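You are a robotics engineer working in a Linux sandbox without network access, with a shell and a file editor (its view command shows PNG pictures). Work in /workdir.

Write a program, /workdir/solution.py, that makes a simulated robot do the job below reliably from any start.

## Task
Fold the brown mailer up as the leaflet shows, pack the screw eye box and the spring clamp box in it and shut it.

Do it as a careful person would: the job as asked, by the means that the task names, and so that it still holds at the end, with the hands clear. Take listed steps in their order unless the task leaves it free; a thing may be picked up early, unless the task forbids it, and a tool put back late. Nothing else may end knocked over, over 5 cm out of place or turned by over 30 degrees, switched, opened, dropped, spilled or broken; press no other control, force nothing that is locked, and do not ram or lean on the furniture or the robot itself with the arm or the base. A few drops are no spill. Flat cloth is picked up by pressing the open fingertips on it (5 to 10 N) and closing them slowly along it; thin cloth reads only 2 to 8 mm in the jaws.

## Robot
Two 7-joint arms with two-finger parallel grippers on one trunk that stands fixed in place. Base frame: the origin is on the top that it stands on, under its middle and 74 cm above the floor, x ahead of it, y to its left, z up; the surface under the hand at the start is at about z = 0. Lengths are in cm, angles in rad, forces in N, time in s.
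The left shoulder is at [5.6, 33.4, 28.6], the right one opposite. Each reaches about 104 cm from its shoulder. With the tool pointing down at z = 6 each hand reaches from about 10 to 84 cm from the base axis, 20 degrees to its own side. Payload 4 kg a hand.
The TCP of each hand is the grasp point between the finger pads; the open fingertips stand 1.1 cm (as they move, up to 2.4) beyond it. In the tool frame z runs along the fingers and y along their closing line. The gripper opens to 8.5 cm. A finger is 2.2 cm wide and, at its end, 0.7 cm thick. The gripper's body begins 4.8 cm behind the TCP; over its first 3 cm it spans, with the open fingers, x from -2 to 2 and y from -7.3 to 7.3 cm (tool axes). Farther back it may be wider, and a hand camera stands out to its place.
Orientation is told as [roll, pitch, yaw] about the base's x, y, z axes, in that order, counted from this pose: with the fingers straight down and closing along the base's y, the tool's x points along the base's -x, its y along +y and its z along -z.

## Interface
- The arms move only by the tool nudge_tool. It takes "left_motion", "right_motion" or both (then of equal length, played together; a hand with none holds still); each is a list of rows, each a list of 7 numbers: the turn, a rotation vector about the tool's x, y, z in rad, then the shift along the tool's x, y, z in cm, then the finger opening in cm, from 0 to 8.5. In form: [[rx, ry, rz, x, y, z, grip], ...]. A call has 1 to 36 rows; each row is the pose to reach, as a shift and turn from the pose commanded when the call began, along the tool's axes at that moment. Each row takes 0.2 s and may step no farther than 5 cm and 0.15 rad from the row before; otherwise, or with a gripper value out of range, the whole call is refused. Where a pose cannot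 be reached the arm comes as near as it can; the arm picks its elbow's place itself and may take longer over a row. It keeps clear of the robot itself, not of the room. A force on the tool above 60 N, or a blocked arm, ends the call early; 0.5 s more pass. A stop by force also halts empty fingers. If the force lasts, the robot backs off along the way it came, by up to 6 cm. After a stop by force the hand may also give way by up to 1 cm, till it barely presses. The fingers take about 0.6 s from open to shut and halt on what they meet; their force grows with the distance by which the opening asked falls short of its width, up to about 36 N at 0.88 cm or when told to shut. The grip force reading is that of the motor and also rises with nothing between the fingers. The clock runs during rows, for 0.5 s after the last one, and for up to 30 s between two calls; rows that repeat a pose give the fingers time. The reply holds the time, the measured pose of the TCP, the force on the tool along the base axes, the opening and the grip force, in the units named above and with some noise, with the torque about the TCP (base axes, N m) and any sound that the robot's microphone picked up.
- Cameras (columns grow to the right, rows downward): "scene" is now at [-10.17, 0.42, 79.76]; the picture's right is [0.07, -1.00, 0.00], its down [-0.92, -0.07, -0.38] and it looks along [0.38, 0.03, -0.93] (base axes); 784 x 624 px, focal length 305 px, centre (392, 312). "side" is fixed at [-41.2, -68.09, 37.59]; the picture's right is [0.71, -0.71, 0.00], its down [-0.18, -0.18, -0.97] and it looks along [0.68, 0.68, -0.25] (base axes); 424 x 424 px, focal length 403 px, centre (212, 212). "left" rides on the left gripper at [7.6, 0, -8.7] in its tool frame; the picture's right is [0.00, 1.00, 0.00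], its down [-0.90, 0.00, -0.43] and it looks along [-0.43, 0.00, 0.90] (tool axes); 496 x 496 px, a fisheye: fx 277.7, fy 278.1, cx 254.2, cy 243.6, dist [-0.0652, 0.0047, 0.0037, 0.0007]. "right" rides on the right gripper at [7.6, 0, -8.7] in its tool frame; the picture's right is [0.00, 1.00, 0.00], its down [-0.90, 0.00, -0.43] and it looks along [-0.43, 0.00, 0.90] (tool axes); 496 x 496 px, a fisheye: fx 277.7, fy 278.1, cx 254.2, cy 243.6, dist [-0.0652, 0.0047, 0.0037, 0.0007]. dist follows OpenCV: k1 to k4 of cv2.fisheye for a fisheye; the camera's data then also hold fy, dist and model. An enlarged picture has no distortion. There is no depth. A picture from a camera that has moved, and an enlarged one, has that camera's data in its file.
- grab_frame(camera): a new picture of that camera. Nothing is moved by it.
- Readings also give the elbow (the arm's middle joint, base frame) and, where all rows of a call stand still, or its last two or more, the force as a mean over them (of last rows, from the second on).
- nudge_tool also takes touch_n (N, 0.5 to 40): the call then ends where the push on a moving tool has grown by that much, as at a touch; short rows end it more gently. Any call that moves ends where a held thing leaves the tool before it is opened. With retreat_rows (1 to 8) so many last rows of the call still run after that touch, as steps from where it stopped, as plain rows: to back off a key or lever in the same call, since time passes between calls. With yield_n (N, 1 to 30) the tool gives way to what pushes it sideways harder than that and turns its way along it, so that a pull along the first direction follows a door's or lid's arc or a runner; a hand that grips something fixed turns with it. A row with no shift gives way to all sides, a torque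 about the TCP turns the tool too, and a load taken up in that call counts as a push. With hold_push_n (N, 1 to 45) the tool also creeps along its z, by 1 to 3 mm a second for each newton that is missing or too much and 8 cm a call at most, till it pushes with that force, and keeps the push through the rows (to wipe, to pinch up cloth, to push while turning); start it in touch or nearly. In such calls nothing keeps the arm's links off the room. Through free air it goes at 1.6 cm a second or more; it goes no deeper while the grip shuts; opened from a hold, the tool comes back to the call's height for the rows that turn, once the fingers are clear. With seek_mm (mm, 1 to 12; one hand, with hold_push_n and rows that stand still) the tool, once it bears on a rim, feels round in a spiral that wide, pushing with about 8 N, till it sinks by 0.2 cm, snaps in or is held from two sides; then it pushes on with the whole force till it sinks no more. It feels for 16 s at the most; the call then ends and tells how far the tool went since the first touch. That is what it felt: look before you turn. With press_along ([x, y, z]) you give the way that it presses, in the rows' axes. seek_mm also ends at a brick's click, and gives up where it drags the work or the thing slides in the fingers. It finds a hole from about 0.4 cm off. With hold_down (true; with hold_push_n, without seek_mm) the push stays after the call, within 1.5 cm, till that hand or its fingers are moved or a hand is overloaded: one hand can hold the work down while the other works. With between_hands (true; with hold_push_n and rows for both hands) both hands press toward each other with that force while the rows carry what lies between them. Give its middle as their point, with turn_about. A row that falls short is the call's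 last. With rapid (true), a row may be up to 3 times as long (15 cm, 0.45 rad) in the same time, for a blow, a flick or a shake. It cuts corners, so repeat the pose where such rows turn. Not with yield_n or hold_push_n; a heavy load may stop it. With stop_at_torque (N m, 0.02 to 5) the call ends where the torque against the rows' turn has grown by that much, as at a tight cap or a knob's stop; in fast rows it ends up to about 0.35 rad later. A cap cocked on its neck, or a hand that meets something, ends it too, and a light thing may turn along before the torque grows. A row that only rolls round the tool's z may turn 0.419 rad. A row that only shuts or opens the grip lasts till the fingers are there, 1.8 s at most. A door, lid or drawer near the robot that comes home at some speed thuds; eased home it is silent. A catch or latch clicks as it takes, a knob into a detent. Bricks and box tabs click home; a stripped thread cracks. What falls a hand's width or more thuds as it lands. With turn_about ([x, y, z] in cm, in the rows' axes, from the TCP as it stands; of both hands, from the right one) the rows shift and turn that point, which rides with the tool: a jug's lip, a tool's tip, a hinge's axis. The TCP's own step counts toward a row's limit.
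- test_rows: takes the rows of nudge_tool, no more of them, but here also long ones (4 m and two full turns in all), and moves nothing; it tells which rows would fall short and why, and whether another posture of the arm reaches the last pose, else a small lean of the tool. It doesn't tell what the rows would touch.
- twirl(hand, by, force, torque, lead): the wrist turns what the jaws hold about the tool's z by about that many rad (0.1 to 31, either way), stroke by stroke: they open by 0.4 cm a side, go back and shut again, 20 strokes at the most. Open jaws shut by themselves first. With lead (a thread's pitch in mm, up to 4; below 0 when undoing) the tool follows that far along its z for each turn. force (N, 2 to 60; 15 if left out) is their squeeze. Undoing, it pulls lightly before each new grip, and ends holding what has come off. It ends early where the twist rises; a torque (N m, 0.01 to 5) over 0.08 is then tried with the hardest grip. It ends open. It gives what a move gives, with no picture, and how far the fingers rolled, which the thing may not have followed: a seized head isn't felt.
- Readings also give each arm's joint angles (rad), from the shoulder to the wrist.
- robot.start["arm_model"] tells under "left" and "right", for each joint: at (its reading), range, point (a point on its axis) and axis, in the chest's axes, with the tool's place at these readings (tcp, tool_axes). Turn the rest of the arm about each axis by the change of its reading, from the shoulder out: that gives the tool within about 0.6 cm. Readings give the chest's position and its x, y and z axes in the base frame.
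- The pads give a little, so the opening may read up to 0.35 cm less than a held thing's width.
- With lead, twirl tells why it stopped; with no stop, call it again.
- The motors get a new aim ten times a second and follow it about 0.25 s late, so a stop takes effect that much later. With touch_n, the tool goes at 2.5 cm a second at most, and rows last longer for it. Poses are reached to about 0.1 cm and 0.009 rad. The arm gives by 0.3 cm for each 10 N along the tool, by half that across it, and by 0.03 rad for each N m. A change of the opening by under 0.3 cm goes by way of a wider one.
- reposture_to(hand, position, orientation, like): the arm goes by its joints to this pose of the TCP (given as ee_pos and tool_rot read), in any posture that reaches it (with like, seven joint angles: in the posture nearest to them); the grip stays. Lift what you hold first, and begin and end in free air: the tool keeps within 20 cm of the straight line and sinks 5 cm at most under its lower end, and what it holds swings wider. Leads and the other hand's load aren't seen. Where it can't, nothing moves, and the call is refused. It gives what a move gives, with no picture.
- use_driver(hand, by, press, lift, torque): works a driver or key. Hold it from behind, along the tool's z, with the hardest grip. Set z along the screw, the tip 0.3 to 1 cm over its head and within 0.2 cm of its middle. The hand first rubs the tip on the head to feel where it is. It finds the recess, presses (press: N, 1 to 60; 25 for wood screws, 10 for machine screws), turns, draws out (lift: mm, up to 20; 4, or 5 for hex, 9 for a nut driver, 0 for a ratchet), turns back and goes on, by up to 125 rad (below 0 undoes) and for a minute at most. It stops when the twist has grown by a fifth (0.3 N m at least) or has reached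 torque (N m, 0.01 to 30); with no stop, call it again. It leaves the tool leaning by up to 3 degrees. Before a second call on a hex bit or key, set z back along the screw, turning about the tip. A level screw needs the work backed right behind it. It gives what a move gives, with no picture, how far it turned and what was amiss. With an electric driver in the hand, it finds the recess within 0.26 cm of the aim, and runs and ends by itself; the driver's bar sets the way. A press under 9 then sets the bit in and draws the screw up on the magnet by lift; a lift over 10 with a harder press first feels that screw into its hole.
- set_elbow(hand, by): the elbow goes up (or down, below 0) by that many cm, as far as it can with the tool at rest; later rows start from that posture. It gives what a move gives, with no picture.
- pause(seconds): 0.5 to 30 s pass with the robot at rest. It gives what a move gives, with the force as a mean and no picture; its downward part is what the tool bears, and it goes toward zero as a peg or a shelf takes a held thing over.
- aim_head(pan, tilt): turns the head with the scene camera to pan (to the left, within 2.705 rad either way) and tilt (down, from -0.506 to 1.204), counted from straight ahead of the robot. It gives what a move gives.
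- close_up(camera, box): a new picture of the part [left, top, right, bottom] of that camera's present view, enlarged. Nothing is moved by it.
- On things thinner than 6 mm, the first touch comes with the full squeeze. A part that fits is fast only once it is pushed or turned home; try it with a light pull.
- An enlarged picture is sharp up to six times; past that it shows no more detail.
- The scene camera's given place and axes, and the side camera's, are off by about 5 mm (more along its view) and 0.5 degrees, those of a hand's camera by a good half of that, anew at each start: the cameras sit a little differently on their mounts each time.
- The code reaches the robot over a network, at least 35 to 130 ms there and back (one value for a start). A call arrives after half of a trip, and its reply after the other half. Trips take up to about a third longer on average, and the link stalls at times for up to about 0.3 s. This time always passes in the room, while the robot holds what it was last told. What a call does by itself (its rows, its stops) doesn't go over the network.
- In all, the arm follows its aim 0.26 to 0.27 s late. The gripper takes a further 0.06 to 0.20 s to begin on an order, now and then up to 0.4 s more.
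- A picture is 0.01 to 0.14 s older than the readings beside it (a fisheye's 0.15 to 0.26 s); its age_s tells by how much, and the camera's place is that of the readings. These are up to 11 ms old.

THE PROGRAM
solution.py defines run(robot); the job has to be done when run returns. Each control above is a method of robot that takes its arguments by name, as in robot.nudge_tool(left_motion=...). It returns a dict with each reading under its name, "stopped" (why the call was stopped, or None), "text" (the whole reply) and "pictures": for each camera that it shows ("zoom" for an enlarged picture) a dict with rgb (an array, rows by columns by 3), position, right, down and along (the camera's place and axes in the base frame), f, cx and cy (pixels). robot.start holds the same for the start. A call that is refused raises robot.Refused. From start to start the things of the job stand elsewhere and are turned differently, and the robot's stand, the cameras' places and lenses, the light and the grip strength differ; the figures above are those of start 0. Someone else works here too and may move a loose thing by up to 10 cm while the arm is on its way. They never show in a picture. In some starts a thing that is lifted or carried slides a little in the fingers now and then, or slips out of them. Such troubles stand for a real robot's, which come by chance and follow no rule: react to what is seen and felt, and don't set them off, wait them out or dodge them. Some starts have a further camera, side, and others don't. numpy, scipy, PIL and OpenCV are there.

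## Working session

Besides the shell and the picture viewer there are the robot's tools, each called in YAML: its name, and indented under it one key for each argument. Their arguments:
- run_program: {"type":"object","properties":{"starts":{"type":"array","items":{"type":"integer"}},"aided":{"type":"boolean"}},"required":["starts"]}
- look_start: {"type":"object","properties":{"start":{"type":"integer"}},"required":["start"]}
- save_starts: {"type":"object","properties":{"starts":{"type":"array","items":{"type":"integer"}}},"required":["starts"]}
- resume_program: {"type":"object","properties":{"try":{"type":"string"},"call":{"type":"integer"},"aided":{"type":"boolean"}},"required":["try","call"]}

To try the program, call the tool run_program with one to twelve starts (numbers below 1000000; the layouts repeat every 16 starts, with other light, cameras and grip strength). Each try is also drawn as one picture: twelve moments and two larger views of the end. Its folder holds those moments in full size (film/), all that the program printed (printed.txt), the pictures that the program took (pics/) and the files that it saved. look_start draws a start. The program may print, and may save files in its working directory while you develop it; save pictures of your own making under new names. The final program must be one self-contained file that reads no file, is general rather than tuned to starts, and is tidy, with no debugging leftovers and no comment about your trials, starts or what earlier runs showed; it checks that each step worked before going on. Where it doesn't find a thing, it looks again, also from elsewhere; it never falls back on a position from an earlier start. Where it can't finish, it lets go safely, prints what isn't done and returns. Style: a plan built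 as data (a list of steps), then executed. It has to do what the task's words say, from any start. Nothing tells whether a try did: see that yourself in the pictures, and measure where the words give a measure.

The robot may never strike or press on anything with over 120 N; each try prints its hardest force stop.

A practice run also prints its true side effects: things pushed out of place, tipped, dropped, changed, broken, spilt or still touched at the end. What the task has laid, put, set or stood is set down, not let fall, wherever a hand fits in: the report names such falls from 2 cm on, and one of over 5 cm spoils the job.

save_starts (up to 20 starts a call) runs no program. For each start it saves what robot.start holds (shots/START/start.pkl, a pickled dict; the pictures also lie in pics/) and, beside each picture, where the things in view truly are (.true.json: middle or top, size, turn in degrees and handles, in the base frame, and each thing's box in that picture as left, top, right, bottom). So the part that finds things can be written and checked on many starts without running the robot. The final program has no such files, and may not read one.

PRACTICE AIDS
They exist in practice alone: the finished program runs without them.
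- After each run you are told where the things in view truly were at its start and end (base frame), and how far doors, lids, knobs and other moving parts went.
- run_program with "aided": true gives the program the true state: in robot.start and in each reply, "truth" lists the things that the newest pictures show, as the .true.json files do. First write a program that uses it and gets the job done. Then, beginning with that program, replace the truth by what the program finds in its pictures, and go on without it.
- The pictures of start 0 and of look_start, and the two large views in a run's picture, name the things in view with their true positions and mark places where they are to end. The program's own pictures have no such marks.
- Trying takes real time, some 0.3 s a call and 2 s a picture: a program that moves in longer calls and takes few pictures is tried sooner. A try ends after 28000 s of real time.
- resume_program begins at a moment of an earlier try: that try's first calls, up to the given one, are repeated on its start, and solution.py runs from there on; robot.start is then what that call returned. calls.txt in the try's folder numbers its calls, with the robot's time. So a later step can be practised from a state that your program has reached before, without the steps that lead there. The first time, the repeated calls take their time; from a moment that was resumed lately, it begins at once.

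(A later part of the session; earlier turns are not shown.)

```bash
cd /workdir && cat src/a_base.py src/c_arm.py src/d_stages.py
```

```text
"""Fold a roll-end mailer with two hands, pack two small boxes in it and shut it.

Lengths are in cm and angles in degrees. The mailer's frame has its origin under the middle of
its floor, u along the front wall, v toward the lid and z up. A pose is (x, y, yaw).
"""
import itertools
import re
from collections import namedtuple

import cv2
import numpy as np
from scipy import ndimage
from scipy.spatial import cKDTree
from scipy.spatial.transform import Rotation


class Trouble(Exception):
    """A step did not have its effect."""


# ---------------------------------------------------------------- geometry

def vec(*values):
    return np.array(values, float)


def sin(a):
    return np.sin(np.radians(a))


def cos(a):
    return np.cos(np.radians(a))


def wrap(a):
    return (a + 180) % 360 - 180


def norm(v):
    return np.linalg.norm(v, axis=-1)


def unit(v):
    return v / np.maximum(norm(v), 1e-9)[..., None]


def dot(a, b):
    return (a * b).sum(-1)


def heading(v):
    return np.degrees(np.arctan2(v[..., 1], v[..., 0]))


def turn(rotvec):
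    return Rotation.from_rotvec(rotvec, degrees=True).as_matrix()


def rx(a):
    return turn([a, 0, 0])


def ry(a):
    return turn([0, a, 0])


def rz(a):
    c, s, zero = cos(a), sin(a), np.zeros(np.shape(a))
    return np.stack([c, -s, zero, s, c, zero, zero, zero, zero + 1], -1).reshape(*np.shape(a), 3, 3)


def to_world(pose, points):
    """Points (n, 3) of a thing at one pose (3,) or at many (m, 3)."""
    pose, points = np.asarray(pose, float), np.asarray(points, float)
    moved = points @ np.swapaxes(rz(pose[..., 2]), -1, -2)
    origin = pose * [1, 1, 0]
    return moved + (origin[:, None] if pose.ndim > 1 else origin)


def to_local(pose, points):
    return (points - pose * [1, 1, 0]) @ rz(pose[2])


def along_outline(corners, pitch, trim=0.0):
    """Points on a closed outline, and the direction of the outline at each."""
    points, directions = [], []
    for a, b in zip(corners, np.roll(corners, -1, 0)):
        length = norm(b - a)
        if length > 2 * trim:
            for s in np.linspace(trim, length - trim, int((length - 2 * trim) / pitch) + 2):
                points.append(a + unit(b - a) * s)
                directions.append(unit(b - a))
    return np.array(points), np.array(directions)


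UP = vec(0, 0, 1)

# ---------------------------------------------------------------- the things

CARD = 0.3
Panel = namedtuple("Panel", "parent hinge axis outline")


def rectangle(u0, u1, v0, v1):
    return [(u0, v0), (u1, v0), (u1, v1), (u0, v1)]


def blank_panels():
    """Each panel turns on a crease of the same name. The floor tips up while the lid outweighs it."""
    panels = {
        "floor": Panel("table", (0, 5.4), (-1, 0), rectangle(-9.3, 9.3, -5.4, 5.4)),
        "front": Panel("floor", (0, -5.4), (-1, 0), rectangle(-9, 9, -10.8, -5.4)),
        "back": Panel("floor", (0, 5.4), (1, 0), rectangle(-9, 9, 5.4, 10.9)),
        "lid": Panel("back", (0, 10.9), (1, 0), rectangle(-8.2, 8.2, 10.9, 21.3)),
        "flap": Panel("lid", (0, 21.3), (1, 0), [(-7.7, 21.3), (7.7, 21.3), (7.7, 24.3), (7.1, 25.4),
                                                 (6, 26), (-6, 26), (-7.1, 25.4), (-7.7, 24.3)]),
    }
    ear = np.array([(9, 5.7), (13.85, 5.7), (13.85, 9.1), (11.4, 10.5), (9, 10.6)])
    wing = [(8.2, 11.1), (9.5, 11.4), (10.5, 12.2), (12.7, 15.5), (12.7, 18.9), (8.2, 20.5)]
    inner = [(15.5, -5.1), (20.6, -4.8), (20.6, -3.8), (20.9, -3.8), (20.9, -1.85), (20.6, -1.85)]
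    inner += [(u, -v) for u, v in inner[::-1]]
    for s in (1, -1):
        for name, parent, u, outline in (
                ("front ear", "front", 9, ear * [1, -1]), ("back ear", "back", 9, ear), ("wing", "lid", 8.2, wing),
                ("outer", "floor", 9.3, rectangle(9.3, 14.8, -5.5, 5.5)),
                ("top", ("outer", s), 14.8, rectangle(14.8, 15.5, -5.3, 5.3)), ("inner", ("top", s), 15.5, inner)):
            panels[name, s] = Panel(parent, (s * u, 0), (0, -s), np.array(outline) * [s, 1])
    return panels


PANELS = blank_panels()
CREASES = list(PANELS)
MAILER = "mailer"
BOXES = {"screw eye box": (9.2, 4.6, 2.0), "spring clamp box": (7.6, 4.2, 1.8)}


def panel_frames(folds):
    """The turn and the shift of each panel, with the creases at these angles."""
    frames = {"table": (np.eye(3), np.zeros(3))}
    for name, own in zip(CREASES, turn([vec(*PANELS[name].axis, 0) * folds.get(name, 0) for name in CREASES])):
        rotation, shift = frames[PANELS[name].parent]
        hinge = vec(*PANELS[name].hinge, CARD / 2)
        frames[name] = rotation @ own, shift + rotation @ (hinge - own @ hinge)
    return frames


def level(outline, z):
    return np.c_[outline, np.full(len(outline), z)]


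def face(panel, corners):
    """A panel's name, a coarse outline, and fine outline points with their neighbours ahead and within."""
    points, directions = along_outline(corners, 0.7, 0.5)
    inward = corners.mean(0) - points
    inward = unit(inward - directions * dot(inward, directions)[:, None])
    return panel, along_outline(corners, 1.5)[0], np.array([points, points + directions, points + inward])


def box_faces(length, width, height):
    low, high = (level(rectangle(-length / 2, length / 2, -width / 2, width / 2), z) for z in (0, height))
    return [face("table", high)] + [face("table", np.array([low[i - 1], low[i], high[i], high[i - 1]])) for i in range(4)]


FACES = {MAILER: [face(name, level(panel.outline, z)) for name, panel in PANELS.items() for z in (0, CARD)],
         **{name: box_faces(*size) for name, size in BOXES.items()}}


class Shape:
    """The outlines of a thing in its own frame."""

    def __init__(self, name, folds):
        self.name, self.folds = name, folds
        frames = panel_frames(folds)
        parts = [[points @ frames[panel][0].T + frames[panel][1] for points in both] for panel, *both in FACES[name]]
        self.outlines = [outline for outline, _ in parts]
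        self.cloud = np.vstack(self.outlines)
        self.edge, ahead, within = np.concatenate([fine for _, fine in parts], 1)
        self.tangent, self.inward = ahead - self.edge, within - self.edge

    def bent(self, folds):
        return Shape(self.name, {**self.folds, **folds})

# ---------------------------------------------------------------- the arms

HANDS = ("left", "right")
OTHER = {"left": "right", "right": "left"}
SHOULDER = {"left": vec(6, 33, 28.6), "right": vec(6, -33, 28.6)}
UPPER_ARM, FOREARM, WRIST_TO_TCP = 42.1, 31.4, 31.0

# A hand's stance: the point between its fingertips, its tool axes and its opening.
Stance = namedtuple("Stance", "tip axes grip")


def finger_reach(grip):
    """How far the fingertips stand beyond the TCP."""
    return np.sqrt(5.75 ** 2 - (grip / 2 - 0.57) ** 2) - 3.32


def tool(camera, out=0, back=0):
    """Fingers down, the camera toward this heading, the wrist leaning toward +u and +v."""
    return rx(-back) @ ry(out) @ rz(camera) @ np.diag([1.0, -1, -1])


def stance(tip, axes, grip=0):
    return Stance(np.array(tip, float), axes, float(grip))


def shifted(s, by=(0, 0, 0), draw=0, grip=None):
    return Stance(s.tip + by - draw * s.axes[:, 2], s.axes, s.grip if grip is None else grip)


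def swung(s, rotation, about):
    return Stance(about + rotation @ (s.tip - about), rotation @ s.axes, s.grip)


def mirrored(s, side=-1):
    return Stance(s.tip * [side, 1, 1], s.axes * np.outer([side, 1, 1], [1, side, 1]), s.grip)


def placed(s, pose):
    """A stance in a thing's frame, seen from the robot, for one pose of the thing or for many."""
    return Stance(to_world(pose, s.tip[None])[..., 0, :], rz(pose[..., 2]) @ s.axes, s.grip)


def hand_balls(grip):
    """Balls round a hand: x, y in the tool's axes, height above the fingertips, radius."""
    finger = [(0, grip / 2 + 0.4, 1.2, 1.2), (0, grip / 2 + 0.6, 3.6, 1.4), (0, grip / 3 + 2.4, 6.4, 1.9),
              (0, grip / 7 + 4.6, 9.3, 1.8), (5, 2, 17.5, 2.9)]
    body = [(0, 0, 11, 3.6), (0, 0, 15, 4.1), (0, 0, 20, 4.8), (0, 0, 26.5, 5), (-3.7, 0, 12.5, 2.2), (8, 0, 12.2, 2.5)]
    return np.array(finger + [(x, -y, h, r) for x, y, h, r in finger] + body)


class Posture:
    """An arm with its elbow up, for one stance of its hand or for many."""

    def __init__(self, hand, s, elbow=None):
        self.stance, shoulder = s, SHOULDER[hand]
        along = s.axes[..., 2]
        self.wrist = s.tip - along * (WRIST_TO_TCP + finger_reach(s.grip))
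        span, line = norm(self.wrist - shoulder), unit(self.wrist - shoulder)
        across = unit(np.cross(UP, line))
        near = np.clip((span ** 2 + UPPER_ARM ** 2 - FOREARM ** 2) / (2 * span), 0, UPPER_ARM)[..., None]
        if elbow is None:
            elbow = shoulder + line * near + np.cross(line, across) * np.sqrt(UPPER_ARM ** 2 - near ** 2)
        forearm = unit(self.wrist - elbow)
        straight, aside, inward = dot(forearm, along), dot(across, along), dot(np.cross(across, forearm), along)
        flat = across - (forearm + along) * (aside / np.maximum(1 + straight, 0.05))[..., None]
        twist = np.arctan2(dot(flat, s.axes[..., 0]), -dot(flat, s.axes[..., 1]))
        roll = np.arctan2(np.clip(aside, -0.25, 0.25) - aside, abs(inward) + 0.05) * np.tanh(8 * inward + 1)
        self.last_joint = wrap(np.degrees(twist - roll))
        bend = np.degrees(np.arccos(np.clip(straight, -1, 1)))
        self.slack = np.min([span - 24.6, 71.5 - span, (112 - bend) / 3, (168 - abs(self.last_joint)) / 7,
                             (150 - abs(heading(line))) / 7, norm((self.wrist - shoulder)[..., :2]) - 9], 0)
        self.elbow = elbow
        self.limbs = np.stack([s.tip - along * 19, s.tip - along * 26] + list(np.linspace(self.wrist, elbow, 5))
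                              + list(np.linspace(elbow, shoulder, 5)[1:3]), -2)
        self.limb_radii = vec(4.6, 4.6, 5, 5.5, 5.8, 6.5, 7.8, 7.5, 7)

    def balls(self):
        hand = hand_balls(self.stance.grip)
        middles = self.stance.tip[..., None, :] + (hand[:, :3] * [1, 1, -1]) @ np.swapaxes(self.stance.axes, -1, -2)
        return np.concatenate([middles, self.limbs[..., 2:, :]], -2), np.r_[hand[:, 3], self.limb_radii[2:] + 0.4]

    def room_slack(self, room):
        """The least margin, in about cm, to the ends of the joints and to the room."""
        middles, radii = self.balls()
        return np.minimum(self.slack, (room.gap(middles) - radii).min(-1) - 0.5)


def ball_gap(a, a_radii, b, b_radii):
    return (norm(a[..., :, None, :] - b[..., None, :, :]) - a_radii[:, None] - b_radii).min((-1, -2))


# ---------------------------------------------------------------- the job as steps
#
# A stage is written for a "work" hand on the mailer's +u side and a "hold" hand on its -u side.
# cast() mirrors it where needed and gives the two roles to the left and the right hand.

Step = namedtuple("Step", "action paths options")
Stage = namedtuple("Stage", "steps folds sweep held_before held_after")
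Task = namedtuple("Task", "rank name stage choices")


def step(action, work=(), hold=(), **options):
    paths = {"work": work, "hold": hold}
    return Step(action, {role: [p] if isinstance(p, Stance) else p for role, p in paths.items() if p}, options)


def cast(steps, work_hand, side=1):
    hands = {"work": work_hand, "hold": OTHER[work_hand]}
    return [Step(action, {hands[role]: [mirrored(s, side) for s in path] for role, path in paths.items()}, options)
            for action, paths, options in steps]


def above(s, z):
    return shifted(s, UP * (z - s.tip[2]))


def opened(s, grip):
    return shifted(s, grip=grip)


def card_points(*states):
    """Points on the card as its creases go through these states."""
    between = [{name: a.get(name, 0) * (1 - t) + b[name] * t for name in b}
               for a, b in zip(states, states[1:]) for t in (0.2, 0.45, 0.7)]
    points = np.vstack([Shape(MAILER, folds).cloud for folds in (*states, *between)])
    points = points[np.argsort(-norm(points))]
    return points[np.unique(np.rint(points / 3), axis=0, return_index=True)[1]]


def rolled_points(points, side, pivot, angle):
    about = vec(-side * pivot, 0, 0)
    return about + (points - about) @ ry(side * angle)


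def wall_grip(high=False):
    """The pinch on the front wall by which the mailer is held and carried; high, it clears the contents."""
    return stance((-5.5, -5.4, 3 if high else 1.4), tool(180))


def rolled_grip(pivot, angle):
    return swung(wall_grip(), ry(-angle), vec(-pivot, 0, 0))


def take_wall(high, angle):
    """The closing fingers follow the wall from this angle to upright."""
    def astride(a, play):
        low, top = grip.tip[2] * cos(a), 5.4 * cos(a)
        return shifted(grip, (0, -(low + top) / 2, grip.tip[2] * (sin(a) - 1)), grip=top - low + play)

    grip = wall_grip(high)
    wide = shifted(astride(angle, 0), (0, -1.5 + 2 * cos(angle), 0), grip=7.5)
    closing = [astride(a, 0.3) for a in np.arange(angle, 90, 8)]
    return [step("reach", hold=above(wide, 9)),
            step("look"),
            step("move", hold=[above(wide, 9), wide, astride(angle, 2), *closing] + [shifted(grip, 0.3 * UP)] * 3 + [grip]),
            step("take", hold=grip)]


def leave_wall(high):
    grip = wall_grip(high)
    wide = shifted(grip, (0, -1.5, 0), grip=5)
    return [step("move", hold=[opened(grip, 1.3)] * 4 + [wide, above(wide, 9)]), step("leave")]


def front_wall(folds, side, lean):
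    """One stroke pries the wall's edge off the table by friction, a second gets under it."""
    def pad(angle, radius, lift=0.0, u=-2.5, tilt=6):
        edge = vec(u, -5.4 - radius * cos(angle), lift + radius * sin(angle))
        return stance(edge + rx(tilt) @ vec(0, 1.75, 0), tool(180, 0, -tilt), 3.5)

    floor, grip = stance((1.8, 3, CARD + 1.1 * sin(lean)), tool(0, lean), 6.5), wall_grip()
    steps = [
        step("reach", work=above(floor, 4), hold=pad(0, 6.3, 4)),
        step("look"),
        step("move", work=above(floor, 1.5), hold=pad(0, 6.3, 0.8)),
        step("press", work=floor, push=(0, -4, -35)),
        step("press", hold=pad(0, 6.1), push=(0, 0, -2.5)),
        step("find_edge", hold=pad(0, 5.3), push=(0, 14, -3)),
        step("move", hold=[pad(a, 5.3 + 0.3 * sin(a)) for a in range(4, 45, 4)], pace=1, bearing=True),
        step("move", hold=[pad(35, 5), pad(25, 6.5), pad(0, 6.3, 0.8, tilt=12), pad(0, 6.3, 0.2, -5.5, 17)]
             + [pad(a, 4.6, -1.1, -5.5, 17) for a in range(15, 86, 10)], pace=1.5),
        step("move", hold=[shifted(grip, (0, 0.6, 0), grip=3), opened(grip, 1.2), grip, grip], pace=1.5),
        step("move", work=above(floor, 9)),
        step("take", hold=grip),
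    ]
    return Stage(steps, {**folds, "front": 48}, card_points(folds, {**folds, "front": 90}), False, True)


def back_wall(folds, side):
    """The blank is rolled till a wing stands clear; lifted by that wing, floor and back wall rise in turn."""
    def pad(floor, wall, depth=1.8, push=0.2):
        slope = floor + wall
        lean, grip = np.interp(slope, [45, 80], [18, 4]), np.interp(slope, [20, 60], [8.5, 5])
        edge = vec(10.2, -5.4 - push, 0.15) + rx(floor) @ vec(0, 10.8, 0) + rx(slope) @ vec(0, 14.8, 0)
        return stance(edge - rx(-lean) @ vec(0, grip / 2, depth), tool(0, 0, lean), grip)

    near = pad(7, 0, push=-1.5)
    steps = [
        step("reach", work=above(near, 9)),
        step("look"),
        step("move", work=above(near, 9), hold=rolled_grip(14, 9)),
        step("move", work=[near, pad(7, 0)], pace=1.5),
        step("move", work=[pad(12, 0), pad(18, 0)], hold=[rolled_grip(14, 5), wall_grip()], pace=2),
        step("move", work=[pad(25, 0), pad(32, 3), pad(38, 6, 2, 0.1)]
             + [pad(43, a, 2.2, 0) for a in (13, 20, 28, 36, 44, 52)], pace=2),
        step("wait", seconds=1.5),
        step("move", work=[pad(43, 35, 2.2, 0), pad(30, 27, 2, -0.5), pad(15, 22, 2, -1), pad(0, 20, 1.5, -2),
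                           above(pad(0, 20, 1.5, -2), 14)], pace=3),
    ]
    lifted = [vec(0, -5.4, 0) + (card_points({**folds, "front": 90 + a, "back": a}) + [0, 5.4, 0]) @ rx(-a)
              for a in (12, 28, 45)]
    sweep = np.vstack(lifted + [rolled_points(card_points(folds), side, 14, 9)])
    after = {**folds, "front": 79, "back": 9, "floor": 7, "lid": 1, ("wing", 1): 1, ("wing", -1): 1}
    return Stage(steps, after, sweep, True, True)


def creases(folds, side):
    """Both walls are pressed far over, so that they spring back to upright and no farther."""
    def behind(wall, angle, radius, u=3.0, lean=0):
        v = 5.4 + radius * cos(angle) + 0.15 * sin(angle) + np.interp(angle, [90, 135], [1.25, 0.65])
        return stance((u, wall * v, 0.15 + radius * sin(angle) - 0.15 * cos(angle) + 1.1 * sin(lean)), tool(0, lean))

    def under_flap(angle, gap=0.0):
        """The fingers lie aslant under the flap's side edge, close to the lid."""
        edge = vec(7.7 + gap, 5.4, 0.15) + rx(angle) @ vec(0, np.interp(angle, [16, 50], [17.6, 16.3]), -0.15)
        return stance(edge + (0, 1.25 * sin(angle), 0) + ry(35) @ vec(1.1, 0, -2.4), tool(0, 35))

    far_side = stance((-19, 0, CARD + 0.1), tool(180, -7), 7.6)
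    steps = [
        step("reach", work=above(under_flap(11.5, 2.5), 7), hold=above(far_side, 4)),
        step("look"),
        step("move", work=under_flap(11.5, 2.5), hold=above(far_side, 1.3)),
        step("press", hold=far_side, push=(0, 0, -30)),
        step("move", work=[under_flap(11.5), under_flap(16, -0.2)], pace=1.2),
        step("move", work=[under_flap(a, -0.3) for a in range(24, 88, 9)]
             + [behind(1, a, 13.3, 6.8, 35) for a in (97, 108, 120)] + [behind(1, 128, 12.5, 5, 20)], pace=2),
        step("move", work=[behind(1, 132, 10), behind(1, 134, 6)], pace=2),
        step("move", work=[behind(1, a, 6) for a in (141, 148, 155, 161)], pace=0.4),
        step("move", work=behind(1, 165, 6), pace=0.04),
        step("wait", seconds=2.5),
        step("move", work=[behind(1, 134, 6), behind(1, 131, 12)]
             + [behind(1, a, 17.5) for a in (126, 112, 100, 88, 74)]
             + [stance((3, v, z), tool(0)) for v, z in ((12, 23), (-12.5, 23), (-12.5, 0.8), (-11, 1.6), (-9.2, 2.8))]
             + [behind(-1, a, np.interp(a, [90, 130], [3.5, 4.6])) for a in (90, 105, 120, 134)], pace=3.5),
        step("move", work=[behind(-1, a, 4.6) for a in (144, 154, 164)], pace=0.4),
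        step("wait", seconds=2),
        step("move", work=[behind(-1, a, 4.4) for a in (130, 110, 90, 70)] + [stance((3, -9, 9), tool(0))], pace=3),
        step("move", hold=above(far_side, 9)),
    ]
    ears_bent = {(ear, s): angle for ear, angle in (("front ear", -11), ("back ear", -27)) for s in (1, -1)}
    flat = {**folds, "floor": 0}
    sweep = card_points(flat, {**flat, "back": 90}, {**flat, "back": 160})
    return Stage(steps, {**flat, "front": 87, "back": 88, **ears_bent}, sweep, False, False)


def ears(folds, side):
    """The back ear is drawn round under the wing by an open finger, the front ear pushed by the shut ones."""
    back = [stance(tip, tool(*angles), grip) for tip, angles, grip in (
        ((17.6, 7.8, 1.7), (30, 19, 6), 8.5), ((14.4, 6.9, 1.7), (32, 25, 6), 8.5), ((15.2, 4.6, 1.3), (30, 20, 6), 8.5),
        ((13.9, 1.3, 1.3), (10, 18, 4), 8), ((11.6, 0.4, 1.4), (-18, 18, -2), 6), ((9.6, 0.5, 1.6), (-50, 12, -11), 4.5),
        ((7.2, 1.4, 1.5), (-85, 7, -16), 4), ((5, 1.7, 1.3), (-90, 6, -17), 4), ((3.6, 3.05, 1.2), (-90, 6, -22), 4))]
    front = [stance((u, v, 2.4), tool(-90, 8)) for u, v in (
        (11.4, -8.4), (12.6, -5.8), (12.6, -4.4), (11.8, -3), (10.3, -2), (8.9, -1.7), (7.3, -2.1), (6.2, -3))]
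    steps = [
        step("reach", work=above(back[0], 8)),
        step("look"),
        step("move", work=[above(back[0], 8)] + back, pace=2),
        step("wait", seconds=1.5),
        step("move", work=[back[-2], back[-3], shifted(back[-3], (0, -2.5, 5)), above(front[0], 7.4), front[0]]),
        step("move", work=front[1:], pace=2),
        step("wait", seconds=1.5),
        step("move", work=[front[-2], front[-3], above(front[-3], 9)]),
    ]
    after = {**folds, ("front ear", side): 87, ("back ear", side): 87}
    return Stage(steps, after, card_points(folds), True, True)


def side_wall(folds, side):
    """The back wall is pushed upright by its wing, lest its ear jam the roll. The mailer is then tipped
    to get under the side wall's edge, and that wall is raised, rolled in, pinched and pressed home."""
    def ramp(u, z, lean=25, gap=0.0):
        axes = tool(-90, lean, -5)
        return stance(vec(u, -0.4, z) + 2.3 * axes[:, 2] + ry(lean) @ vec(1.25 + gap, 0, 0), axes)

    def raised(angle):
        edge = ry(-angle) @ vec(11.3, 0, -0.15)
        return ramp(9.3 + edge[0], 0.25 + edge[2], np.interp(angle, [30, 80], [25, 0]))

    def astride(inner, z, grip):
        return stance((inner + grip / 2, -0.9, z), tool(-90, 0, -7), grip)

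    pivot = 9.4 if ("outer", -side) in folds else 20.6
    roll = np.degrees(np.arcsin(6 / (20.6 + pivot)))
    near, pinch, top = ramp(20.3, 5.4, gap=1.2), astride(8.95, 2.4, 0), stance((8.9, 0.5, 6.05), tool(-90, 0, -12))
    righting = [stance((u, v, 12), tool(-90, 10)) for u, v in ((16.5, 10), (11.8, 11.5), (11.8, 5.5), (11.8, 8), (17, 7.5))]
    steps = [
        step("reach", work=righting[0]),
        step("look"),
        step("move", work=righting + [shifted(near, (1, 0, 4))], pace=2),
        step("move", work=[shifted(near, (1, 0, 2)), near], hold=rolled_grip(pivot, roll), pace=2),
        step("move", work=ramp(20.3, 5.4)),
        step("move", work=[ramp(19.9, 5.5), raised(30)], hold=[rolled_grip(pivot, roll / 2), wall_grip()]),
        step("move", work=[raised(a) for a in (45, 60, 75, 90)], pace=2.5),
        step("move", work=[astride(*row) for row in (
            (8.3, 9.2, 0), (6.3, 8.2, 0), (4.8, 6.7, 0), (5.2, 6.6, 5), (5.2, 4.8, 5), (5.2, 3.2, 4.6), (5.8, 2.4, 3.7),
            (7, 2.4, 2.5), (8, 2.4, 1.5), (8.6, 2.4, 0.7))] + [pinch] * 2, pace=2),
        step("move", work=[above(pinch, 1.2), above(opened(pinch, 1), 0.9), above(opened(pinch, 1), 0.8)], pace=0.25),
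        step("move", work=[above(opened(pinch, 2.5), z) for z in (0.8, 0.8, 7.5)] + [above(top, 7.5), above(top, 6.8)]),
        step("press", work=top, push=(0, 0, -16)),
        step("move", work=above(top, 9)),
        step("listen", sound="click"),
    ]
    after = {**folds, ("outer", side): 90, ("top", side): 90, ("inner", side): 90}
    sweep = np.vstack([card_points(folds, {**folds, ("outer", side): 90}),
                       rolled_points(card_points(folds), side, pivot, roll)])
    return Stage(steps, after, sweep, True, True)


def box_grip(name, lean, end):
    """A grip across a small box, in its frame; the camera and the lean are toward this end."""
    offset = 1.4 if lean < 25 else 0
    grip = stance((offset, 0, 0.35 + 1.1 * sin(lean)), tool(0, lean), BOXES[name][1] - 1)
    return swung(grip, rz(end), vec(0, 0, 0))


def pick_box(name, grip, height):
    width = BOXES[name][1]
    wide = opened(grip, width + 2.6)
    return [step("reach", work=above(wide, 7), frame=name),
            step("look", frame=name),
            step("move", work=[above(wide, 4), wide], frame=name, pace=2.5),
            step("move", work=[opened(grip, width + 0.6), grip, grip], frame=name),
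            step("move", work=above(grip, height), frame=name, pace=2),
            step("take", work=grip, frame=name)]


def pack(folds, side, name, u, lean):
    """The two boxes lie side by side, each from the front wall to the back wall."""
    down = shifted(placed(box_grip(name, lean, 0), vec(u, 0.2, -90)), CARD * UP)
    over, free = shifted(down, (0, -0.2, 0)), opened(down, BOXES[name][1] + 0.6)
    steps = [
        step("reach", work=shifted(down, (0, -2.5, 8))),
        step("look"),
        step("move", work=[shifted(over, 7 * UP), shifted(over, 2 * UP), shifted(down, 0.1 * UP)], pace=1.2),
        step("leave"),
        step("move", work=[free] * 3 + [shifted(free, (0, -0.5, 8))], pace=2),
    ]
    return Stage(steps, folds, card_points(folds), False, False)


LID_HINGE = vec(0, 5.4, 5.65)


def on_lid(s, lid):
    """A stance given from the hinge of the upright lid, with the lid tilted forward."""
    return shifted(swung(s, rx(lid), vec(0, 0, 0)), LID_HINGE)


def flap(folds, side):
    """The flap is pinched from the side and turned; it keeps enough spring to hold the lid shut."""
    def pinch(angle, grip=0.0, draw=0):
        s = swung(stance((4, 0, 12.7), tool(0, 55), grip), rx(angle), vec(0, 0, 10.4))
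        return shifted(on_lid(s, 0), draw=draw)

    steps = [
        step("reach", work=pinch(0, 6, 7)),
        step("look"),
        step("move", work=[pinch(0, 6, 7), pinch(0, 6), pinch(0, 2), pinch(0), pinch(0)]),
        step("feel", work=pinch(0), what="flap"),
        step("move", work=[pinch(a) for a in range(14, 113, 14)]),
        step("wait", seconds=1.5),
        step("move", work=[pinch(a) for a in range(98, -19, -29)] + [pinch(0, 3)] * 3 + [pinch(0, 3, 7)]),
    ]
    return Stage(steps, {**folds, "flap": 2}, card_points(folds), True, True)


def shut(folds, side):
    """Both hands fold the wings in and tilt the lid; one then lowers it while the other guides the flap in."""
    def wing(angle, lid=0, grip=0.0, draw=0.0):
        s = swung(stance((10.8, 0, 5.8), tool(0), grip), rz(-angle), vec(8.2, 0, 0))
        return shifted(on_lid(s, lid), draw=draw)

    def both(action, path, **options):
        return step(action, work=path, hold=[mirrored(s) for s in path], **options)

    def brace(lid, gap=0.0):
        """One finger backs the mailer from behind while the other bears on the lid."""
        return stance((2.2, 4.75 + gap / 3, 4.1 + 3.45 * cos(lid) / sin(lid) + gap), tool(-118, -21, 12), 8.5)

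    def guide(v, z):
        """The shut fingers, with their rear edge at v."""
        return stance((0.3, v - 1.1, z + 0.2), tool(-90, 18, -4))

    drawn = wing(90, 42, 2.5, 4.2)
    away = [wing(90, 42, 2.5)] * 3 + [drawn, shifted(drawn, (4.5, 0, 0.5), grip=1)]
    steps = [
        both("reach", [wing(0, 0, 4.5, 6)]),
        step("look"),
        both("move", [wing(0, 0, 4.5, 6), wing(0, 0, 4.5), wing(0, 0, 1.5), wing(0), wing(0)]),
        both("feel", [wing(0)], what="wing"),
        both("move", [wing(a) for a in (15, 30, 45, 60, 75, 93)]
             + [wing(93, 10), wing(93, 20), wing(92, 31), wing(90, 42)]),
        step("move", hold=[mirrored(s) for s in away] + [stance((-13, 5, 14), tool(-100, -8), 4), brace(42, 4), brace(42, 1)],
             pace=3),
        step("move", hold=brace(43, 0.2), pace=1),
        step("move", work=away + [stance((12, -7, 16.5), tool(-90, 8, -6))], pace=3),
        step("move", hold=brace(58), pace=0.4),
        step("move", work=guide(-5.3, 16)),
        step("move", work=[guide(-6.6, 14), guide(-7.5, 12.5), guide(-7.85, 10.5), guide(-7.65, 8.65)], pace=0.8),
        step("move", work=[guide(-6.95, 7.6)], pace=0.5),
        step("move", work=[guide(-6, 7.5), guide(-4.6, 7.6)], pace=0.5),
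        step("move", work=guide(-4.4, 6.1), pace=0.5),
        step("move", hold=brace(80), pace=0.2),
        step("move", work=[guide(-6, 6.3), guide(-6.2, 11), guide(-2.5, 11), guide(-2.5, 9)], pace=2),
        step("move", work=guide(-2.5, 6.1), pace=0.5),
        step("press", work=guide(-2.5, 5.8), push=(0, 0, -7)),
        step("move", work=guide(-2.5, 11), hold=brace(80, 6)),
    ]
    after = {**folds, "front": 90, "back": 90, "lid": 90, "flap": 90, ("wing", 1): 90, ("wing", -1): 90}
    return Stage(steps, after, card_points(folds), False, False)


def choices(**options):
    return [dict(zip(options, values)) for values in itertools.product(*options.values())]


# Tasks of equal rank may be done in either order.
JOB = [
    Task(1, "raise the front wall", front_wall, choices(side=(1, -1), lean=(6, 22))),
    Task(2, "raise the back wall", back_wall, choices(side=(1, -1))),
    Task(3, "crease both walls", creases, choices(side=(1, -1))),
    Task(4, "fold in the right ears", ears, choices(side=[1])),
    Task(4, "fold in the left ears", ears, choices(side=[-1])),
    Task(5, "roll in the right wall", side_wall, choices(side=[1])),
    Task(5, "roll in the left wall", side_wall, choices(side=[-1])),
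    Task(6, "pack the screw eye box", pack, choices(side=[1], name=["screw eye box"], u=[-2.7], lean=(5, 20))),
    Task(7, "pack the spring clamp box", pack, choices(side=[1], name=["spring clamp box"], u=[3.3], lean=(5, 20))),
    Task(8, "fold the flap", flap, choices(side=(1, -1))),
    Task(9, "shut the lid", shut, choices(side=(1, -1))),
]
```

```bash
cd /workdir && cat src/f_motion.py src/g_job.py
```

```text
# ---------------------------------------------------------------- moving

def tcp(s):
    return s.tip - s.axes[:, 2] * finger_reach(s.grip)


def turn_between(a, b):
    return Rotation.from_matrix(a.axes.T @ b.axes).as_rotvec(degrees=True)


def blend(a, b, t):
    return Stance(a.tip + (b.tip - a.tip) * t, a.axes @ turn(turn_between(a, b) * t), a.grip + (b.grip - a.grip) * t)


def to_polar(hand, s, twist_near):
    """A stance as the wrist's bearing and distance from the shoulder, the tip's height, the twist and the lean."""
    along = s.axes[:, 2]
    lean = unit(np.cross(along, UP)) * np.degrees(np.arccos(np.clip(-along[2], -1, 1)))
    wrist = (s.tip - along * WRIST_TO_TCP - SHOULDER[hand])[:2]
    twist = heading((turn(-lean) @ s.axes)[:, 0]) - heading(wrist)
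    return vec(heading(wrist), norm(wrist), s.tip[2], twist_near + wrap(twist - twist_near), *lean[:2])


def from_polar(hand, polar, grip):
    bearing, distance, height, twist, lean_x, lean_y = polar.T
    axes = turn(np.stack([lean_x, lean_y, 0 * height], -1)) @ rz(bearing + twist) @ tool(0)
    tip = SHOULDER[hand] + (distance * rz(bearing)[..., 0].T).T + axes[..., 2] * WRIST_TO_TCP
    tip[..., 2] = height
    return Stance(tip, axes, grip)


class Arms:
    """Moves the hands through stances given in the robot's frame."""

    def __init__(self, robot):
        self.robot, self.reply, self.heard = robot, robot.start, ""
        self.aim = {hand: self.measured(hand, np.clip(self.width(hand), 0, 8.5)) for hand in HANDS}

    def width(self, hand):
        return self.reply[hand + "_grip_width"]

    def force(self, hand):
        return vec(*self.reply[hand + "_ft_force"])

    def measured(self, hand, grip):
        axes = Rotation.from_euler("xyz", self.reply[hand + "_tool_rot"]).as_matrix() @ tool(180)
        return stance(self.reply[hand + "_ee_pos"] + axes[:, 2] * finger_reach(grip), axes, grip)

    def balls(self, hand):
        return Posture(hand, self.aim[hand], vec(*self.reply[hand + "_elbow"])).balls()

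    def polar(self, hand):
        last_joint = np.degrees(self.reply[hand + "_joint angles"][6])
        return to_polar(hand, self.aim[hand], last_joint if hand == "right" else -last_joint)

    def settle(self, hand):
        """In free air, takes most of what the hand is off by as a steady error that later moves make up for."""
        now = self.measured(hand, self.aim[hand].grip)
        self.aim[hand] = shifted(now, np.clip(0.4 * (self.aim[hand].tip - now.tip), -0.12, 0.12))

    def wait(self, seconds):
        self.reply = self.robot.pause(seconds=seconds)

    def play(self, paths, pace=4.0, swing=8.0):
        """Goes through the stances, both hands in step, by at most so many cm and degrees a row."""
        rows, last = [], self.aim
        for i in range(max(map(len, paths.values()))):
            goal = {hand: path[min(i, len(path) - 1)] for hand, path in paths.items()}
            count = int(max(max(norm(tcp(s) - tcp(last[hand])) / pace, norm(turn_between(last[hand], s)) / swing,
                                abs(s.grip - last[hand].grip) / 2.6) for hand, s in goal.items())) + 1
            rows += [{hand: blend(last[hand], s, k / count) for hand, s in goal.items()} for k in range(1, count + 1)]
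            last = goal
        while rows:
            twists = [max(abs(turn_between(self.aim[hand], s)[2]) for hand, s in row.items()) for row in rows[:36]]
            count = np.searchsorted(np.maximum.accumulate(twists), 45)
            rows = rows[self.send(rows[:count], rapid=pace > 5 or swing > 8.5):]
            for hand in paths if twists[count - 1] > 10 else ():
                self.raise_elbow(hand)

    def send(self, rows, rapid):
        """Gives the number of rows that were played."""
        motions = {hand + "_motion": [
            [*np.radians(turn_between(aim, row[hand])).tolist(), *((tcp(row[hand]) - tcp(aim)) @ aim.axes).tolist(),
             float(np.clip(row[hand].grip, 0, 8.5))] for row in rows] for hand, aim in self.aim.items() if hand in rows[0]}
        self.reply = self.robot.nudge_tool(**motions, rapid=rapid)
        text = self.reply["text"]
        self.heard += "".join(re.findall("heard: .*", text))
        self.aim.update(rows[-1])
        if not self.reply["stopped"] and "out of reach" not in text:
            return len(rows)
        stop = re.search(r"stopped in row (\d+)", text)
        played = min(int(stop[1]), len(rows)) if stop else len(rows)
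        row = rows[played - 1]
        self.aim.update({hand: self.measured(hand, s.grip) for hand, s in row.items()})
        if "left the tool" in text:
            self.play({hand: [s] for hand, s in row.items()})
        elif self.reply["stopped"] or any(norm(self.aim[hand].tip - s.tip) > 1.5 for hand, s in row.items()):
            raise Trouble(f"an arm stopped short ({self.reply['stopped'] or 'out of reach'})")
        return played

    def press(self, goals, push):
        """Leans on from these stances till each hand pushes with this force."""
        give, tolerance = 1 / vec(13, 13, 30), vec(2.2, 2.2, 1.1) + vec(0.02, 0.02, 0.12) * norm(push)
        leans = dict.fromkeys(goals, push * give)
        for _ in range(9):
            self.play({hand: [shifted(s, leans[hand])] * 3 for hand, s in goals.items()}, pace=0.7)
            lack = {hand: push + self.force(hand) for hand in goals}
            if all((abs(lack[hand]) < tolerance).all() for hand in goals):
                return
            for hand in goals:
                in_the_air = norm(self.force(hand)) < 1.5
                leans[hand] = leans[hand] + np.clip(lack[hand] * give + 0.12 * in_the_air * unit(push), -0.6, 0.6)
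        raise Trouble("a hand found nothing to press on")

    def route(self, hand, goal, room, card, load=0.0):
        """The best of many ways through free air: its least margin beyond that of its ends, and its corners."""
        start, end = self.polar(hand), to_polar(hand, goal, Posture(hand, goal).last_joint)
        routes = []
        for height, distance in itertools.product((8, 15, 25, 33), (None, 27, 44)):
            corners = np.array([start, start, (start + end) / 2, end, end])
            corners[1:4, 2] = np.maximum(corners[1:4, 2], height)
            corners[2, 1] = distance or corners[2, 1]
            routes.append(corners)
        routes, random = np.array(routes), np.random.default_rng(0)
        for spread in (1, 1, 1, 0.6, 0.6, 0.3, 0.3):
            samples = np.linspace(routes[:, :-1], routes[:, 1:], 10, axis=2)
            posture = Posture(hand, from_polar(hand, samples.reshape(-1, 6), max(goal.grip, self.aim[hand].grip)))
            middles, radii = posture.balls()
            in_room = posture.room_slack(room)
            slack = np.min([in_room, ball_gap(middles, radii, *self.balls(OTHER[hand])) + 1.5,
                            (card.query(middles, distance_upper_bound=14)[0] - radii).min(-1),
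                            card.query(posture.stance.tip)[0] - load], 0).reshape(len(routes), -1)
            strides = norm(np.diff(middles.reshape(*slack.shape, -1, 3), axis=1)).max(-1)
            best = ((1 + 8 * np.exp(1.5 - slack[:, 1:] / 1.2)) * strides).sum(1).argmin()
            corners = routes[best]
            if slack[best].min() > min(4, *slack[best, [0, -1]]) - 0.3:
                break
            routes = np.array([corners] * 60)
            routes[1:, 1:4, :4] += random.normal(0, spread * vec(12, 5, 6, 25), (59, 3, 4)) * (random.random((59, 3, 1)) < 0.6)
            routes[:, 1:4, 2] = np.maximum(routes[:, 1:4, 2], 8)
            routes[:, 1:4, 3] = np.clip(routes[:, 1:4, 3], *sorted((start[3], end[3])))
            routes[:, (1, 3), 3] = start[3], end[3]
        return slack[best].min() - min(slack[best, 0], in_room[-1], 0), corners

    def follow(self, hand, corners, grip, pace):
        """The wrist's twist would draw the elbow aside, so legs that twist go by the joints."""
        self.raise_elbow(hand)
        path = []
        if abs(corners[1] + corners[3] - 2 * corners[2]).max() < 1:
            corners = corners[[0, 1, 3, 4]]
        for i, (a, b) in enumerate(zip(corners, corners[1:])):
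            opening = grip if i else self.aim[hand].grip
            if abs(b[3] - a[3]) > 25 or (i == len(corners) - 3 and self.elbow_drift(hand) > 6):
                self.play({hand: path + [from_polar(hand, a, opening)]}, pace, 17)
                for polar in np.linspace(a, b, int(max(abs(b - a) / [70, 18, 18, 400, 14, 14])) + 2)[1:]:
                    self.repose(hand, from_polar(hand, polar, opening))
                path = []
            else:
                size = max(norm(from_polar(hand, b, 0).tip - from_polar(hand, a, 0).tip) / pace, abs(b - a).max() / 17)
                path += [from_polar(hand, polar, opening) for polar in np.linspace(a, b, int(1.1 * size + 1.99))[1:]]
        self.play({hand: path + [from_polar(hand, corners[-1], grip)]}, pace, 17)
        self.settle(hand)

    def elbow_drift(self, hand):
        return norm(self.reply[hand + "_elbow"] - Posture(hand, self.aim[hand]).elbow)

    def repose(self, hand, s):
        """Goes by the joints to the posture that has the elbow up."""
        posture, sign = Posture(hand, s), 1 if hand == "right" else -1
        bearing = heading(posture.wrist - SHOULDER[hand])
        links = np.diff([SHOULDER[hand], posture.elbow, posture.wrist, s.tip], axis=0) @ rz(bearing)
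        upper, fore, last = np.degrees(np.unwrap(np.arctan2(links[:, 0], links[:, 2])))
        joints = np.radians([sign * bearing, upper, 0, fore - upper, 0, last - fore, sign * posture.last_joint])
        self.reply = self.robot.reposture_to(hand=hand, position=tcp(s).tolist(), like=joints.tolist(),
                                             orientation=Rotation.from_matrix(s.axes @ tool(180)).as_euler("xyz").tolist())
        self.aim[hand] = self.measured(hand, s.grip) if self.reply["stopped"] else s
        if self.reply["stopped"]:
            raise Trouble(f"an arm stopped short ({self.reply['stopped']})")

    def raise_elbow(self, hand):
        if self.elbow_drift(hand) > 7:
            self.reply = self.robot.set_elbow(hand=hand, by=20)
            self.aim[hand] = self.measured(hand, self.aim[hand].grip)

# ---------------------------------------------------------------- carrying out

# What a hand holds, the grip in that thing's frame, and the pose at which the hand has it.
Hold = namedtuple("Hold", "name grip pose")


class Worker:
    """Keeps track of the things and carries out steps; each action of a step is a method."""
    SETBACKS = 10

    def __init__(self, robot):
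        self.robot, self.arms, self.gauge = robot, Arms(robot), Gauge()
        self.tasks, self.folds, self.poses = list(JOB), {}, {None: np.zeros(3)}
        self.room = self.card = None
        self.holds, self.bearing = {}, {}

    def work(self):
        self.survey()
        for setbacks_left in reversed(range(self.SETBACKS)):
            try:
                for action, paths, options in Planner(self.room, self.poses, self.tasks).plan(self.folds):
                    getattr(self, action)(paths, **options)
                return
            except Trouble as trouble:
                if not setbacks_left:
                    raise
                print(f"Going over it again, as {trouble}.")
                self.stand_clear()
                self.locate_all(self.pictures())

    # -- looking

    def pictures(self, cameras=CAMERAS):
        return [Picture(camera, self.robot.grab_frame(camera=camera)["pictures"][camera]) for camera in cameras]

    def survey(self):
        pictures = [Picture(camera, self.robot.start["pictures"][camera]) for camera in CAMERAS]
        self.room = Room(pictures[:1], [ball for hand in HANDS for ball in zip(*self.arms.balls(hand))])
        self.locate(MAILER, pictures)
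        self.room.map_out([to_world(self.poses[MAILER], outline) for outline in self.card.outlines])
        for name in BOXES:
            self.locate(name, pictures)

    def locate_all(self, pictures):
        for name in [MAILER] + [task.choices[0]["name"] for task in self.tasks if task.stage is pack]:
            self.locate(name, pictures)

    def holder(self, name):
        return next((hand for hand, hold in self.holds.items() if hold.name == name), None)

    def sight(self, shape, pictures):
        """The pose and shape of a thing in these pictures: where it was, or near that, or anywhere."""
        gauge, last, found = self.gauge, self.poses.get(shape.name), None
        if last is not None:
            found = gauge.fit(pictures, shape, last)
            if not found:
                near = gauge.search(pictures, shape, last, 11, 60)
                found = gauge.fit(pictures, shape, near)
                for guess in (last, near) if shape.folds else ():
                    found = found or gauge.fit(pictures, gauge.swing(pictures, shape, guess, CREASES), guess)
        return found or gauge.find(pictures, shape, self.room, 900 if shape.name == MAILER else 40)

    def expected(self, folds):
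        return Shape(MAILER, {**folds, "front": 90, "floor": 0} if self.holder(MAILER) else folds)

    def locate(self, name, pictures, shape=None):
        shape = shape or (self.expected(self.folds) if name == MAILER else Shape(name, {}))
        for views in itertools.chain([pictures], self.other_views()):
            found = self.sight(shape, views)
            if found:
                self.poses[name] = found[0]
                self.card = found[1] if name == MAILER else self.card
                return
        raise Trouble(f"the {name} is nowhere to be seen")

    def other_views(self):
        yield self.pictures()
        for bearing, hand in itertools.product((0, 50, -50, 90, -90), HANDS):
            view = from_polar(hand, vec(bearing, 36, 25, 0, 0, 0), 8.5)
            if hand not in self.holds and self.room.field is not None and Posture(hand, view).room_slack(self.room) > 2:
                if self.travel(hand, view):
                    yield self.pictures()
        for pan in (0.8, -0.8, 0.0):
            self.robot.aim_head(pan=pan, tilt=1.15)
            yield self.pictures()

    def look(self, _, frame=MAILER):
        before = self.poses[frame]
        self.locate(frame, self.pictures())
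        change = self.poses[frame] - before
        if norm(change[:2]) > 2.5 or abs(wrap(change[2])) > 10:
            raise Trouble(f"the {frame} has moved")

    # -- moving through free air

    def in_world(self, paths, frame):
        """A hand that holds the mailer keeps to the pose at which it took hold."""
        return {hand: [placed(s, self.holds[hand].pose if hand == self.holder(frame) else self.poses[frame]) for s in path]
                for hand, path in paths.items()}

    def route(self, hand, goal):
        card = cKDTree(to_world(self.poses[MAILER], self.card.cloud))
        return self.arms.route(hand, goal, self.room, card, 3 * (hand in self.holds))

    def travel(self, hand, goal):
        margin, corners = self.route(hand, goal)
        if margin < -1:
            return False
        try:
            self.arms.follow(hand, corners, goal.grip, 4.5 if hand in self.holds else 7)
        except self.robot.Refused:
            return False
        return True

    def reach(self, paths, frame=MAILER):
        """The hand with the clearer way goes first; a hand that is in the way is parked."""
        goals = {hand: path[0] for hand, path in self.in_world(paths, frame).items()}
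        waiting = sorted(goals, key=lambda hand: -self.route(hand, goals[hand])[0]) if len(goals) > 1 else list(goals)
        for _ in range(5):
            hand = waiting[0]
            if self.travel(hand, goals[hand]):
                waiting.remove(hand)
            elif OTHER[hand] not in self.holds:
                self.park(None, OTHER[hand], [goals[hand]])
                waiting = sorted(goals, key=lambda other: other != hand)
            if not waiting:
                return self.check_holds()
        raise Trouble("an arm's way is blocked")

    def park(self, _, hand, clear_of):
        """Takes a hand up and out of the way of the other one's next stances."""
        now = self.arms.polar(hand)
        spots = np.array([(bearing, distance, 25, np.clip(now[3], -twist, twist), 0, 0) for twist in (140, 0)
                          for bearing in (now[0], *range(-100, 101, 10)) for distance in (now[1], 22, 28, 36, 46)])
        parked = Posture(hand, from_polar(hand, spots, 4))
        gap = np.min([ball_gap(*parked.balls(), *Posture(OTHER[hand], s).balls())
                      for s in (*clear_of, self.arms.aim[OTHER[hand]])], 0)
        cost = penalty(parked.room_slack(self.room) / 1.5) + penalty(gap / 3) + abs(spots - now)[:, :4] @ [0.05, 0.1, 0, 0.02]
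        for spot in spots[np.argsort(cost)[:12:3]]:
            if self.travel(hand, from_polar(hand, spot, self.arms.aim[hand].grip)):
                return
        raise Trouble("an arm's way is blocked")

    # -- handling

    def move(self, paths, frame=MAILER, pace=4.0, bearing=False):
        """With bearing, the hands keep leaning as they did in the last press."""
        self.arms.play({hand: [shifted(s, self.bearing[hand]) if bearing else s for s in path]
                        for hand, path in self.in_world(paths, frame).items()}, pace)

    def press(self, paths, push, bearing=False):
        goals = {hand: path[0] for hand, path in self.in_world(paths, MAILER).items()}
        self.arms.press({hand: shifted(s, self.bearing[hand]) if bearing else s for hand, s in goals.items()},
                        rz(self.poses[MAILER][2]) @ push)
        self.bearing.update({hand: self.arms.aim[hand].tip - s.tip for hand, s in goals.items()})

    def find_edge(self, paths, push):
        """Presses sideways on an edge of the mailer, and takes the mailer to be where that is felt."""
        self.press(paths, push, bearing=True)
        way = rz(self.poses[MAILER][2]) @ unit(vec(*push[:2], 0))
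        for hand, (expected,) in self.in_world(paths, MAILER).items():
            beyond = way * dot(self.arms.measured(hand, expected.grip).tip - expected.tip, way)
            self.poses[MAILER], self.bearing[hand] = self.poses[MAILER] + beyond, self.bearing[hand] - beyond

    def wait(self, _, seconds):
        self.arms.wait(seconds)

    def feel(self, paths, what):
        width, play = (BOXES[what][1], 0.5) if what in BOXES else (CARD, 0.17)
        if any(abs(self.arms.width(hand) - width) > play for hand in paths):
            raise Trouble(f"the {what} is not between the fingers")

    def listen(self, _, sound):
        if sound not in self.arms.heard:
            raise Trouble(f"there was no {sound}")

    def check_holds(self):
        for hand, hold in list(self.holds.items()):
            del self.holds[hand]
            self.feel([hand], hold.name)
            self.holds[hand] = hold

    def take(self, paths, frame=MAILER):
        self.holds = {hand: Hold(frame, path[0], self.poses[frame]) for hand, path in paths.items()}
        self.check_holds()

    def leave(self, _, at=None):
        for hold in self.holds.values():
            if at is not None:
                self.poses[hold.name] = at
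        self.holds = {}

    def finish(self, _, task, folds):
        """Sees that the creases which the stage was to fold have gone most of their way."""
        ways = {crease: angle - self.folds.get(crease, 0) for crease, angle in folds.items()}
        folded = [crease for crease, way in ways.items() if way > 8 and not (crease == "front" and self.holder(MAILER))]
        shape = self.expected(folds)
        if folded:
            pictures = self.pictures()
            self.locate(MAILER, pictures, self.gauge.swing(pictures, shape, self.poses[MAILER], folded))
            if any(folds[crease] - self.card.folds[crease] > min(20, ways[crease] / 2) for crease in folded):
                raise Trouble(f'"{task.name}" did not take')
        else:
            self.card = shape
        self.tasks.remove(task)
        self.folds, self.arms.heard = folds, ""

    def carry(self, _, corners):
        hand = self.holder(MAILER)
        hold, path = self.holds[hand], []
        grip = Stance(to_local(self.poses[MAILER], self.arms.aim[hand].tip), hold.grip.axes, 0)
        pose = self.poses[MAILER] * [1, 1, 0] + [0, 0, corners[0][2] + wrap(hold.pose[2] - corners[0][2])]
        for corner in corners[1:]:
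            path += [placed(above(grip, hold.grip.tip[2] + 0.2), between)
                     for between in np.linspace(pose, corner, 2 + int(abs(corner[2] - pose[2]) / 7.5))[1:]]
            pose = corner
        path.append(above(path[-1], hold.grip.tip[2]))
        self.arms.play({hand: path}, pace=3)
        self.poses[MAILER] = pose
        self.holds[hand] = hold._replace(pose=pose + (path[-1].tip - placed(hold.grip, pose).tip) * [1, 1, 0])
        self.check_holds()

    def drag(self, _, goal):
        """Slides the flat blank under the fingertips of both hands; it follows them by about half."""
        for _ in range(14):
            pose = self.poses[MAILER]
            lack = vec(*(goal - pose)[:2], wrap(goal[2] - pose[2]))
            size = max(norm(lack[:2]) / 6, abs(lack[2]) / 20)
            if size < 0.17:
                return
            stroke = pose + np.linspace(0, 2, 7)[:, None] * lack / max(size, 1)
            touches = self.drag_touches(stroke)
            self.reach({hand: [above(s, 4)] for hand, s in touches.items()})
            self.press({hand: [s] for hand, s in touches.items()}, (0, 0, -6))
            self.arms.play({hand: [shifted(placed(s, p), self.bearing[hand]) for p in stroke]
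                            + [placed(above(s, 4), stroke[-1])] for hand, s in touches.items()}, pace=2)
            self.poses[MAILER] = stroke[3]
            self.locate(MAILER, self.pictures())
        raise Trouble("the blank does not slide")

    def drag_touches(self, stroke):
        """Two stances far apart that stay on the card, and within reach, all through the stroke."""
        def on_card(u, v, _):
            return (abs(u) < 17.6 and abs(v) < 2.6) or (abs(u) < 9.6 and -7.6 < v < 18.1) or (abs(u) < 5 and 0 < v < 23)

        spots = [spot for spot in pose_grid(np.arange(-17.5, 18, 3.5), np.arange(-6, 23, 4), [CARD]) if on_card(*spot)
                 and on_card(*to_local(stroke[3], to_world(stroke[-1], spot[None])[0]))]
        options = [stance(spot, tool(camera), 4) for spot in spots for camera in range(0, 360, 60)]
        costs, balls = [], []
        for hand in HANDS:
            postures = [Posture(hand, placed(s, stroke[::3])) for s in options]
            costs.append(penalty(vec(*(p.room_slack(self.room).min() - 9 * (np.ptp(p.last_joint) > 180) for p in postures)))
                         + abs(vec(*(p.last_joint[0] for p in postures)) - self.arms.polar(hand)[3]) / 100)
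            balls.append([p.balls() for p in postures])
        tips = np.array([s.tip for s in options])
        total = costs[0][:, None] + costs[1] + penalty(norm(tips[:, None] - tips) / 4 - 3)
        for left, right in zip(*np.unravel_index(np.argsort(total, None)[:2000], total.shape)):
            if total[left, right] < 200 and ball_gap(*balls[0][left], *balls[1][right]).min() > 1.5:
                return {"left": options[left], "right": options[right]}
        raise Trouble("the blank is out of reach of one hand")

    def stand_clear(self):
        """Sets down or lets go of what the hands hold and takes them up."""
        for hand in HANDS:
            now = self.arms.measured(hand, np.clip(self.arms.width(hand), 0, 8.5))
            hold = self.holds.get(hand)
            if hold:
                now = opened(placed(hold.grip, hold.pose), now.grip)
                if hold.name in BOXES:
                    self.travel(hand, above(opened(now, hold.grip.grip), 4))
                self.arms.play({hand: [opened(now, hold.grip.grip)]}, pace=1.5)
                del self.holds[hand]
            free = opened(now, min(now.grip + 2, 8.5) if now.grip > 0.12 else 0)
            if free.tip[2] < 22:
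                self.arms.play({hand: [free] * 3 + [shifted(free, 2 * UP, draw=5)]}, pace=2)
        for hand in HANDS:
            self.park(None, hand, [])


def run(robot):
    worker = Worker(robot)
    for part in (worker.work, worker.stand_clear):
        try:
            part()
        except (Trouble, robot.Refused) as trouble:
            print(f"Stopped, as {trouble}.")
    print("Not done: " + "; ".join(task.name for task in worker.tasks) if worker.tasks else "The mailer is packed and shut.")
```

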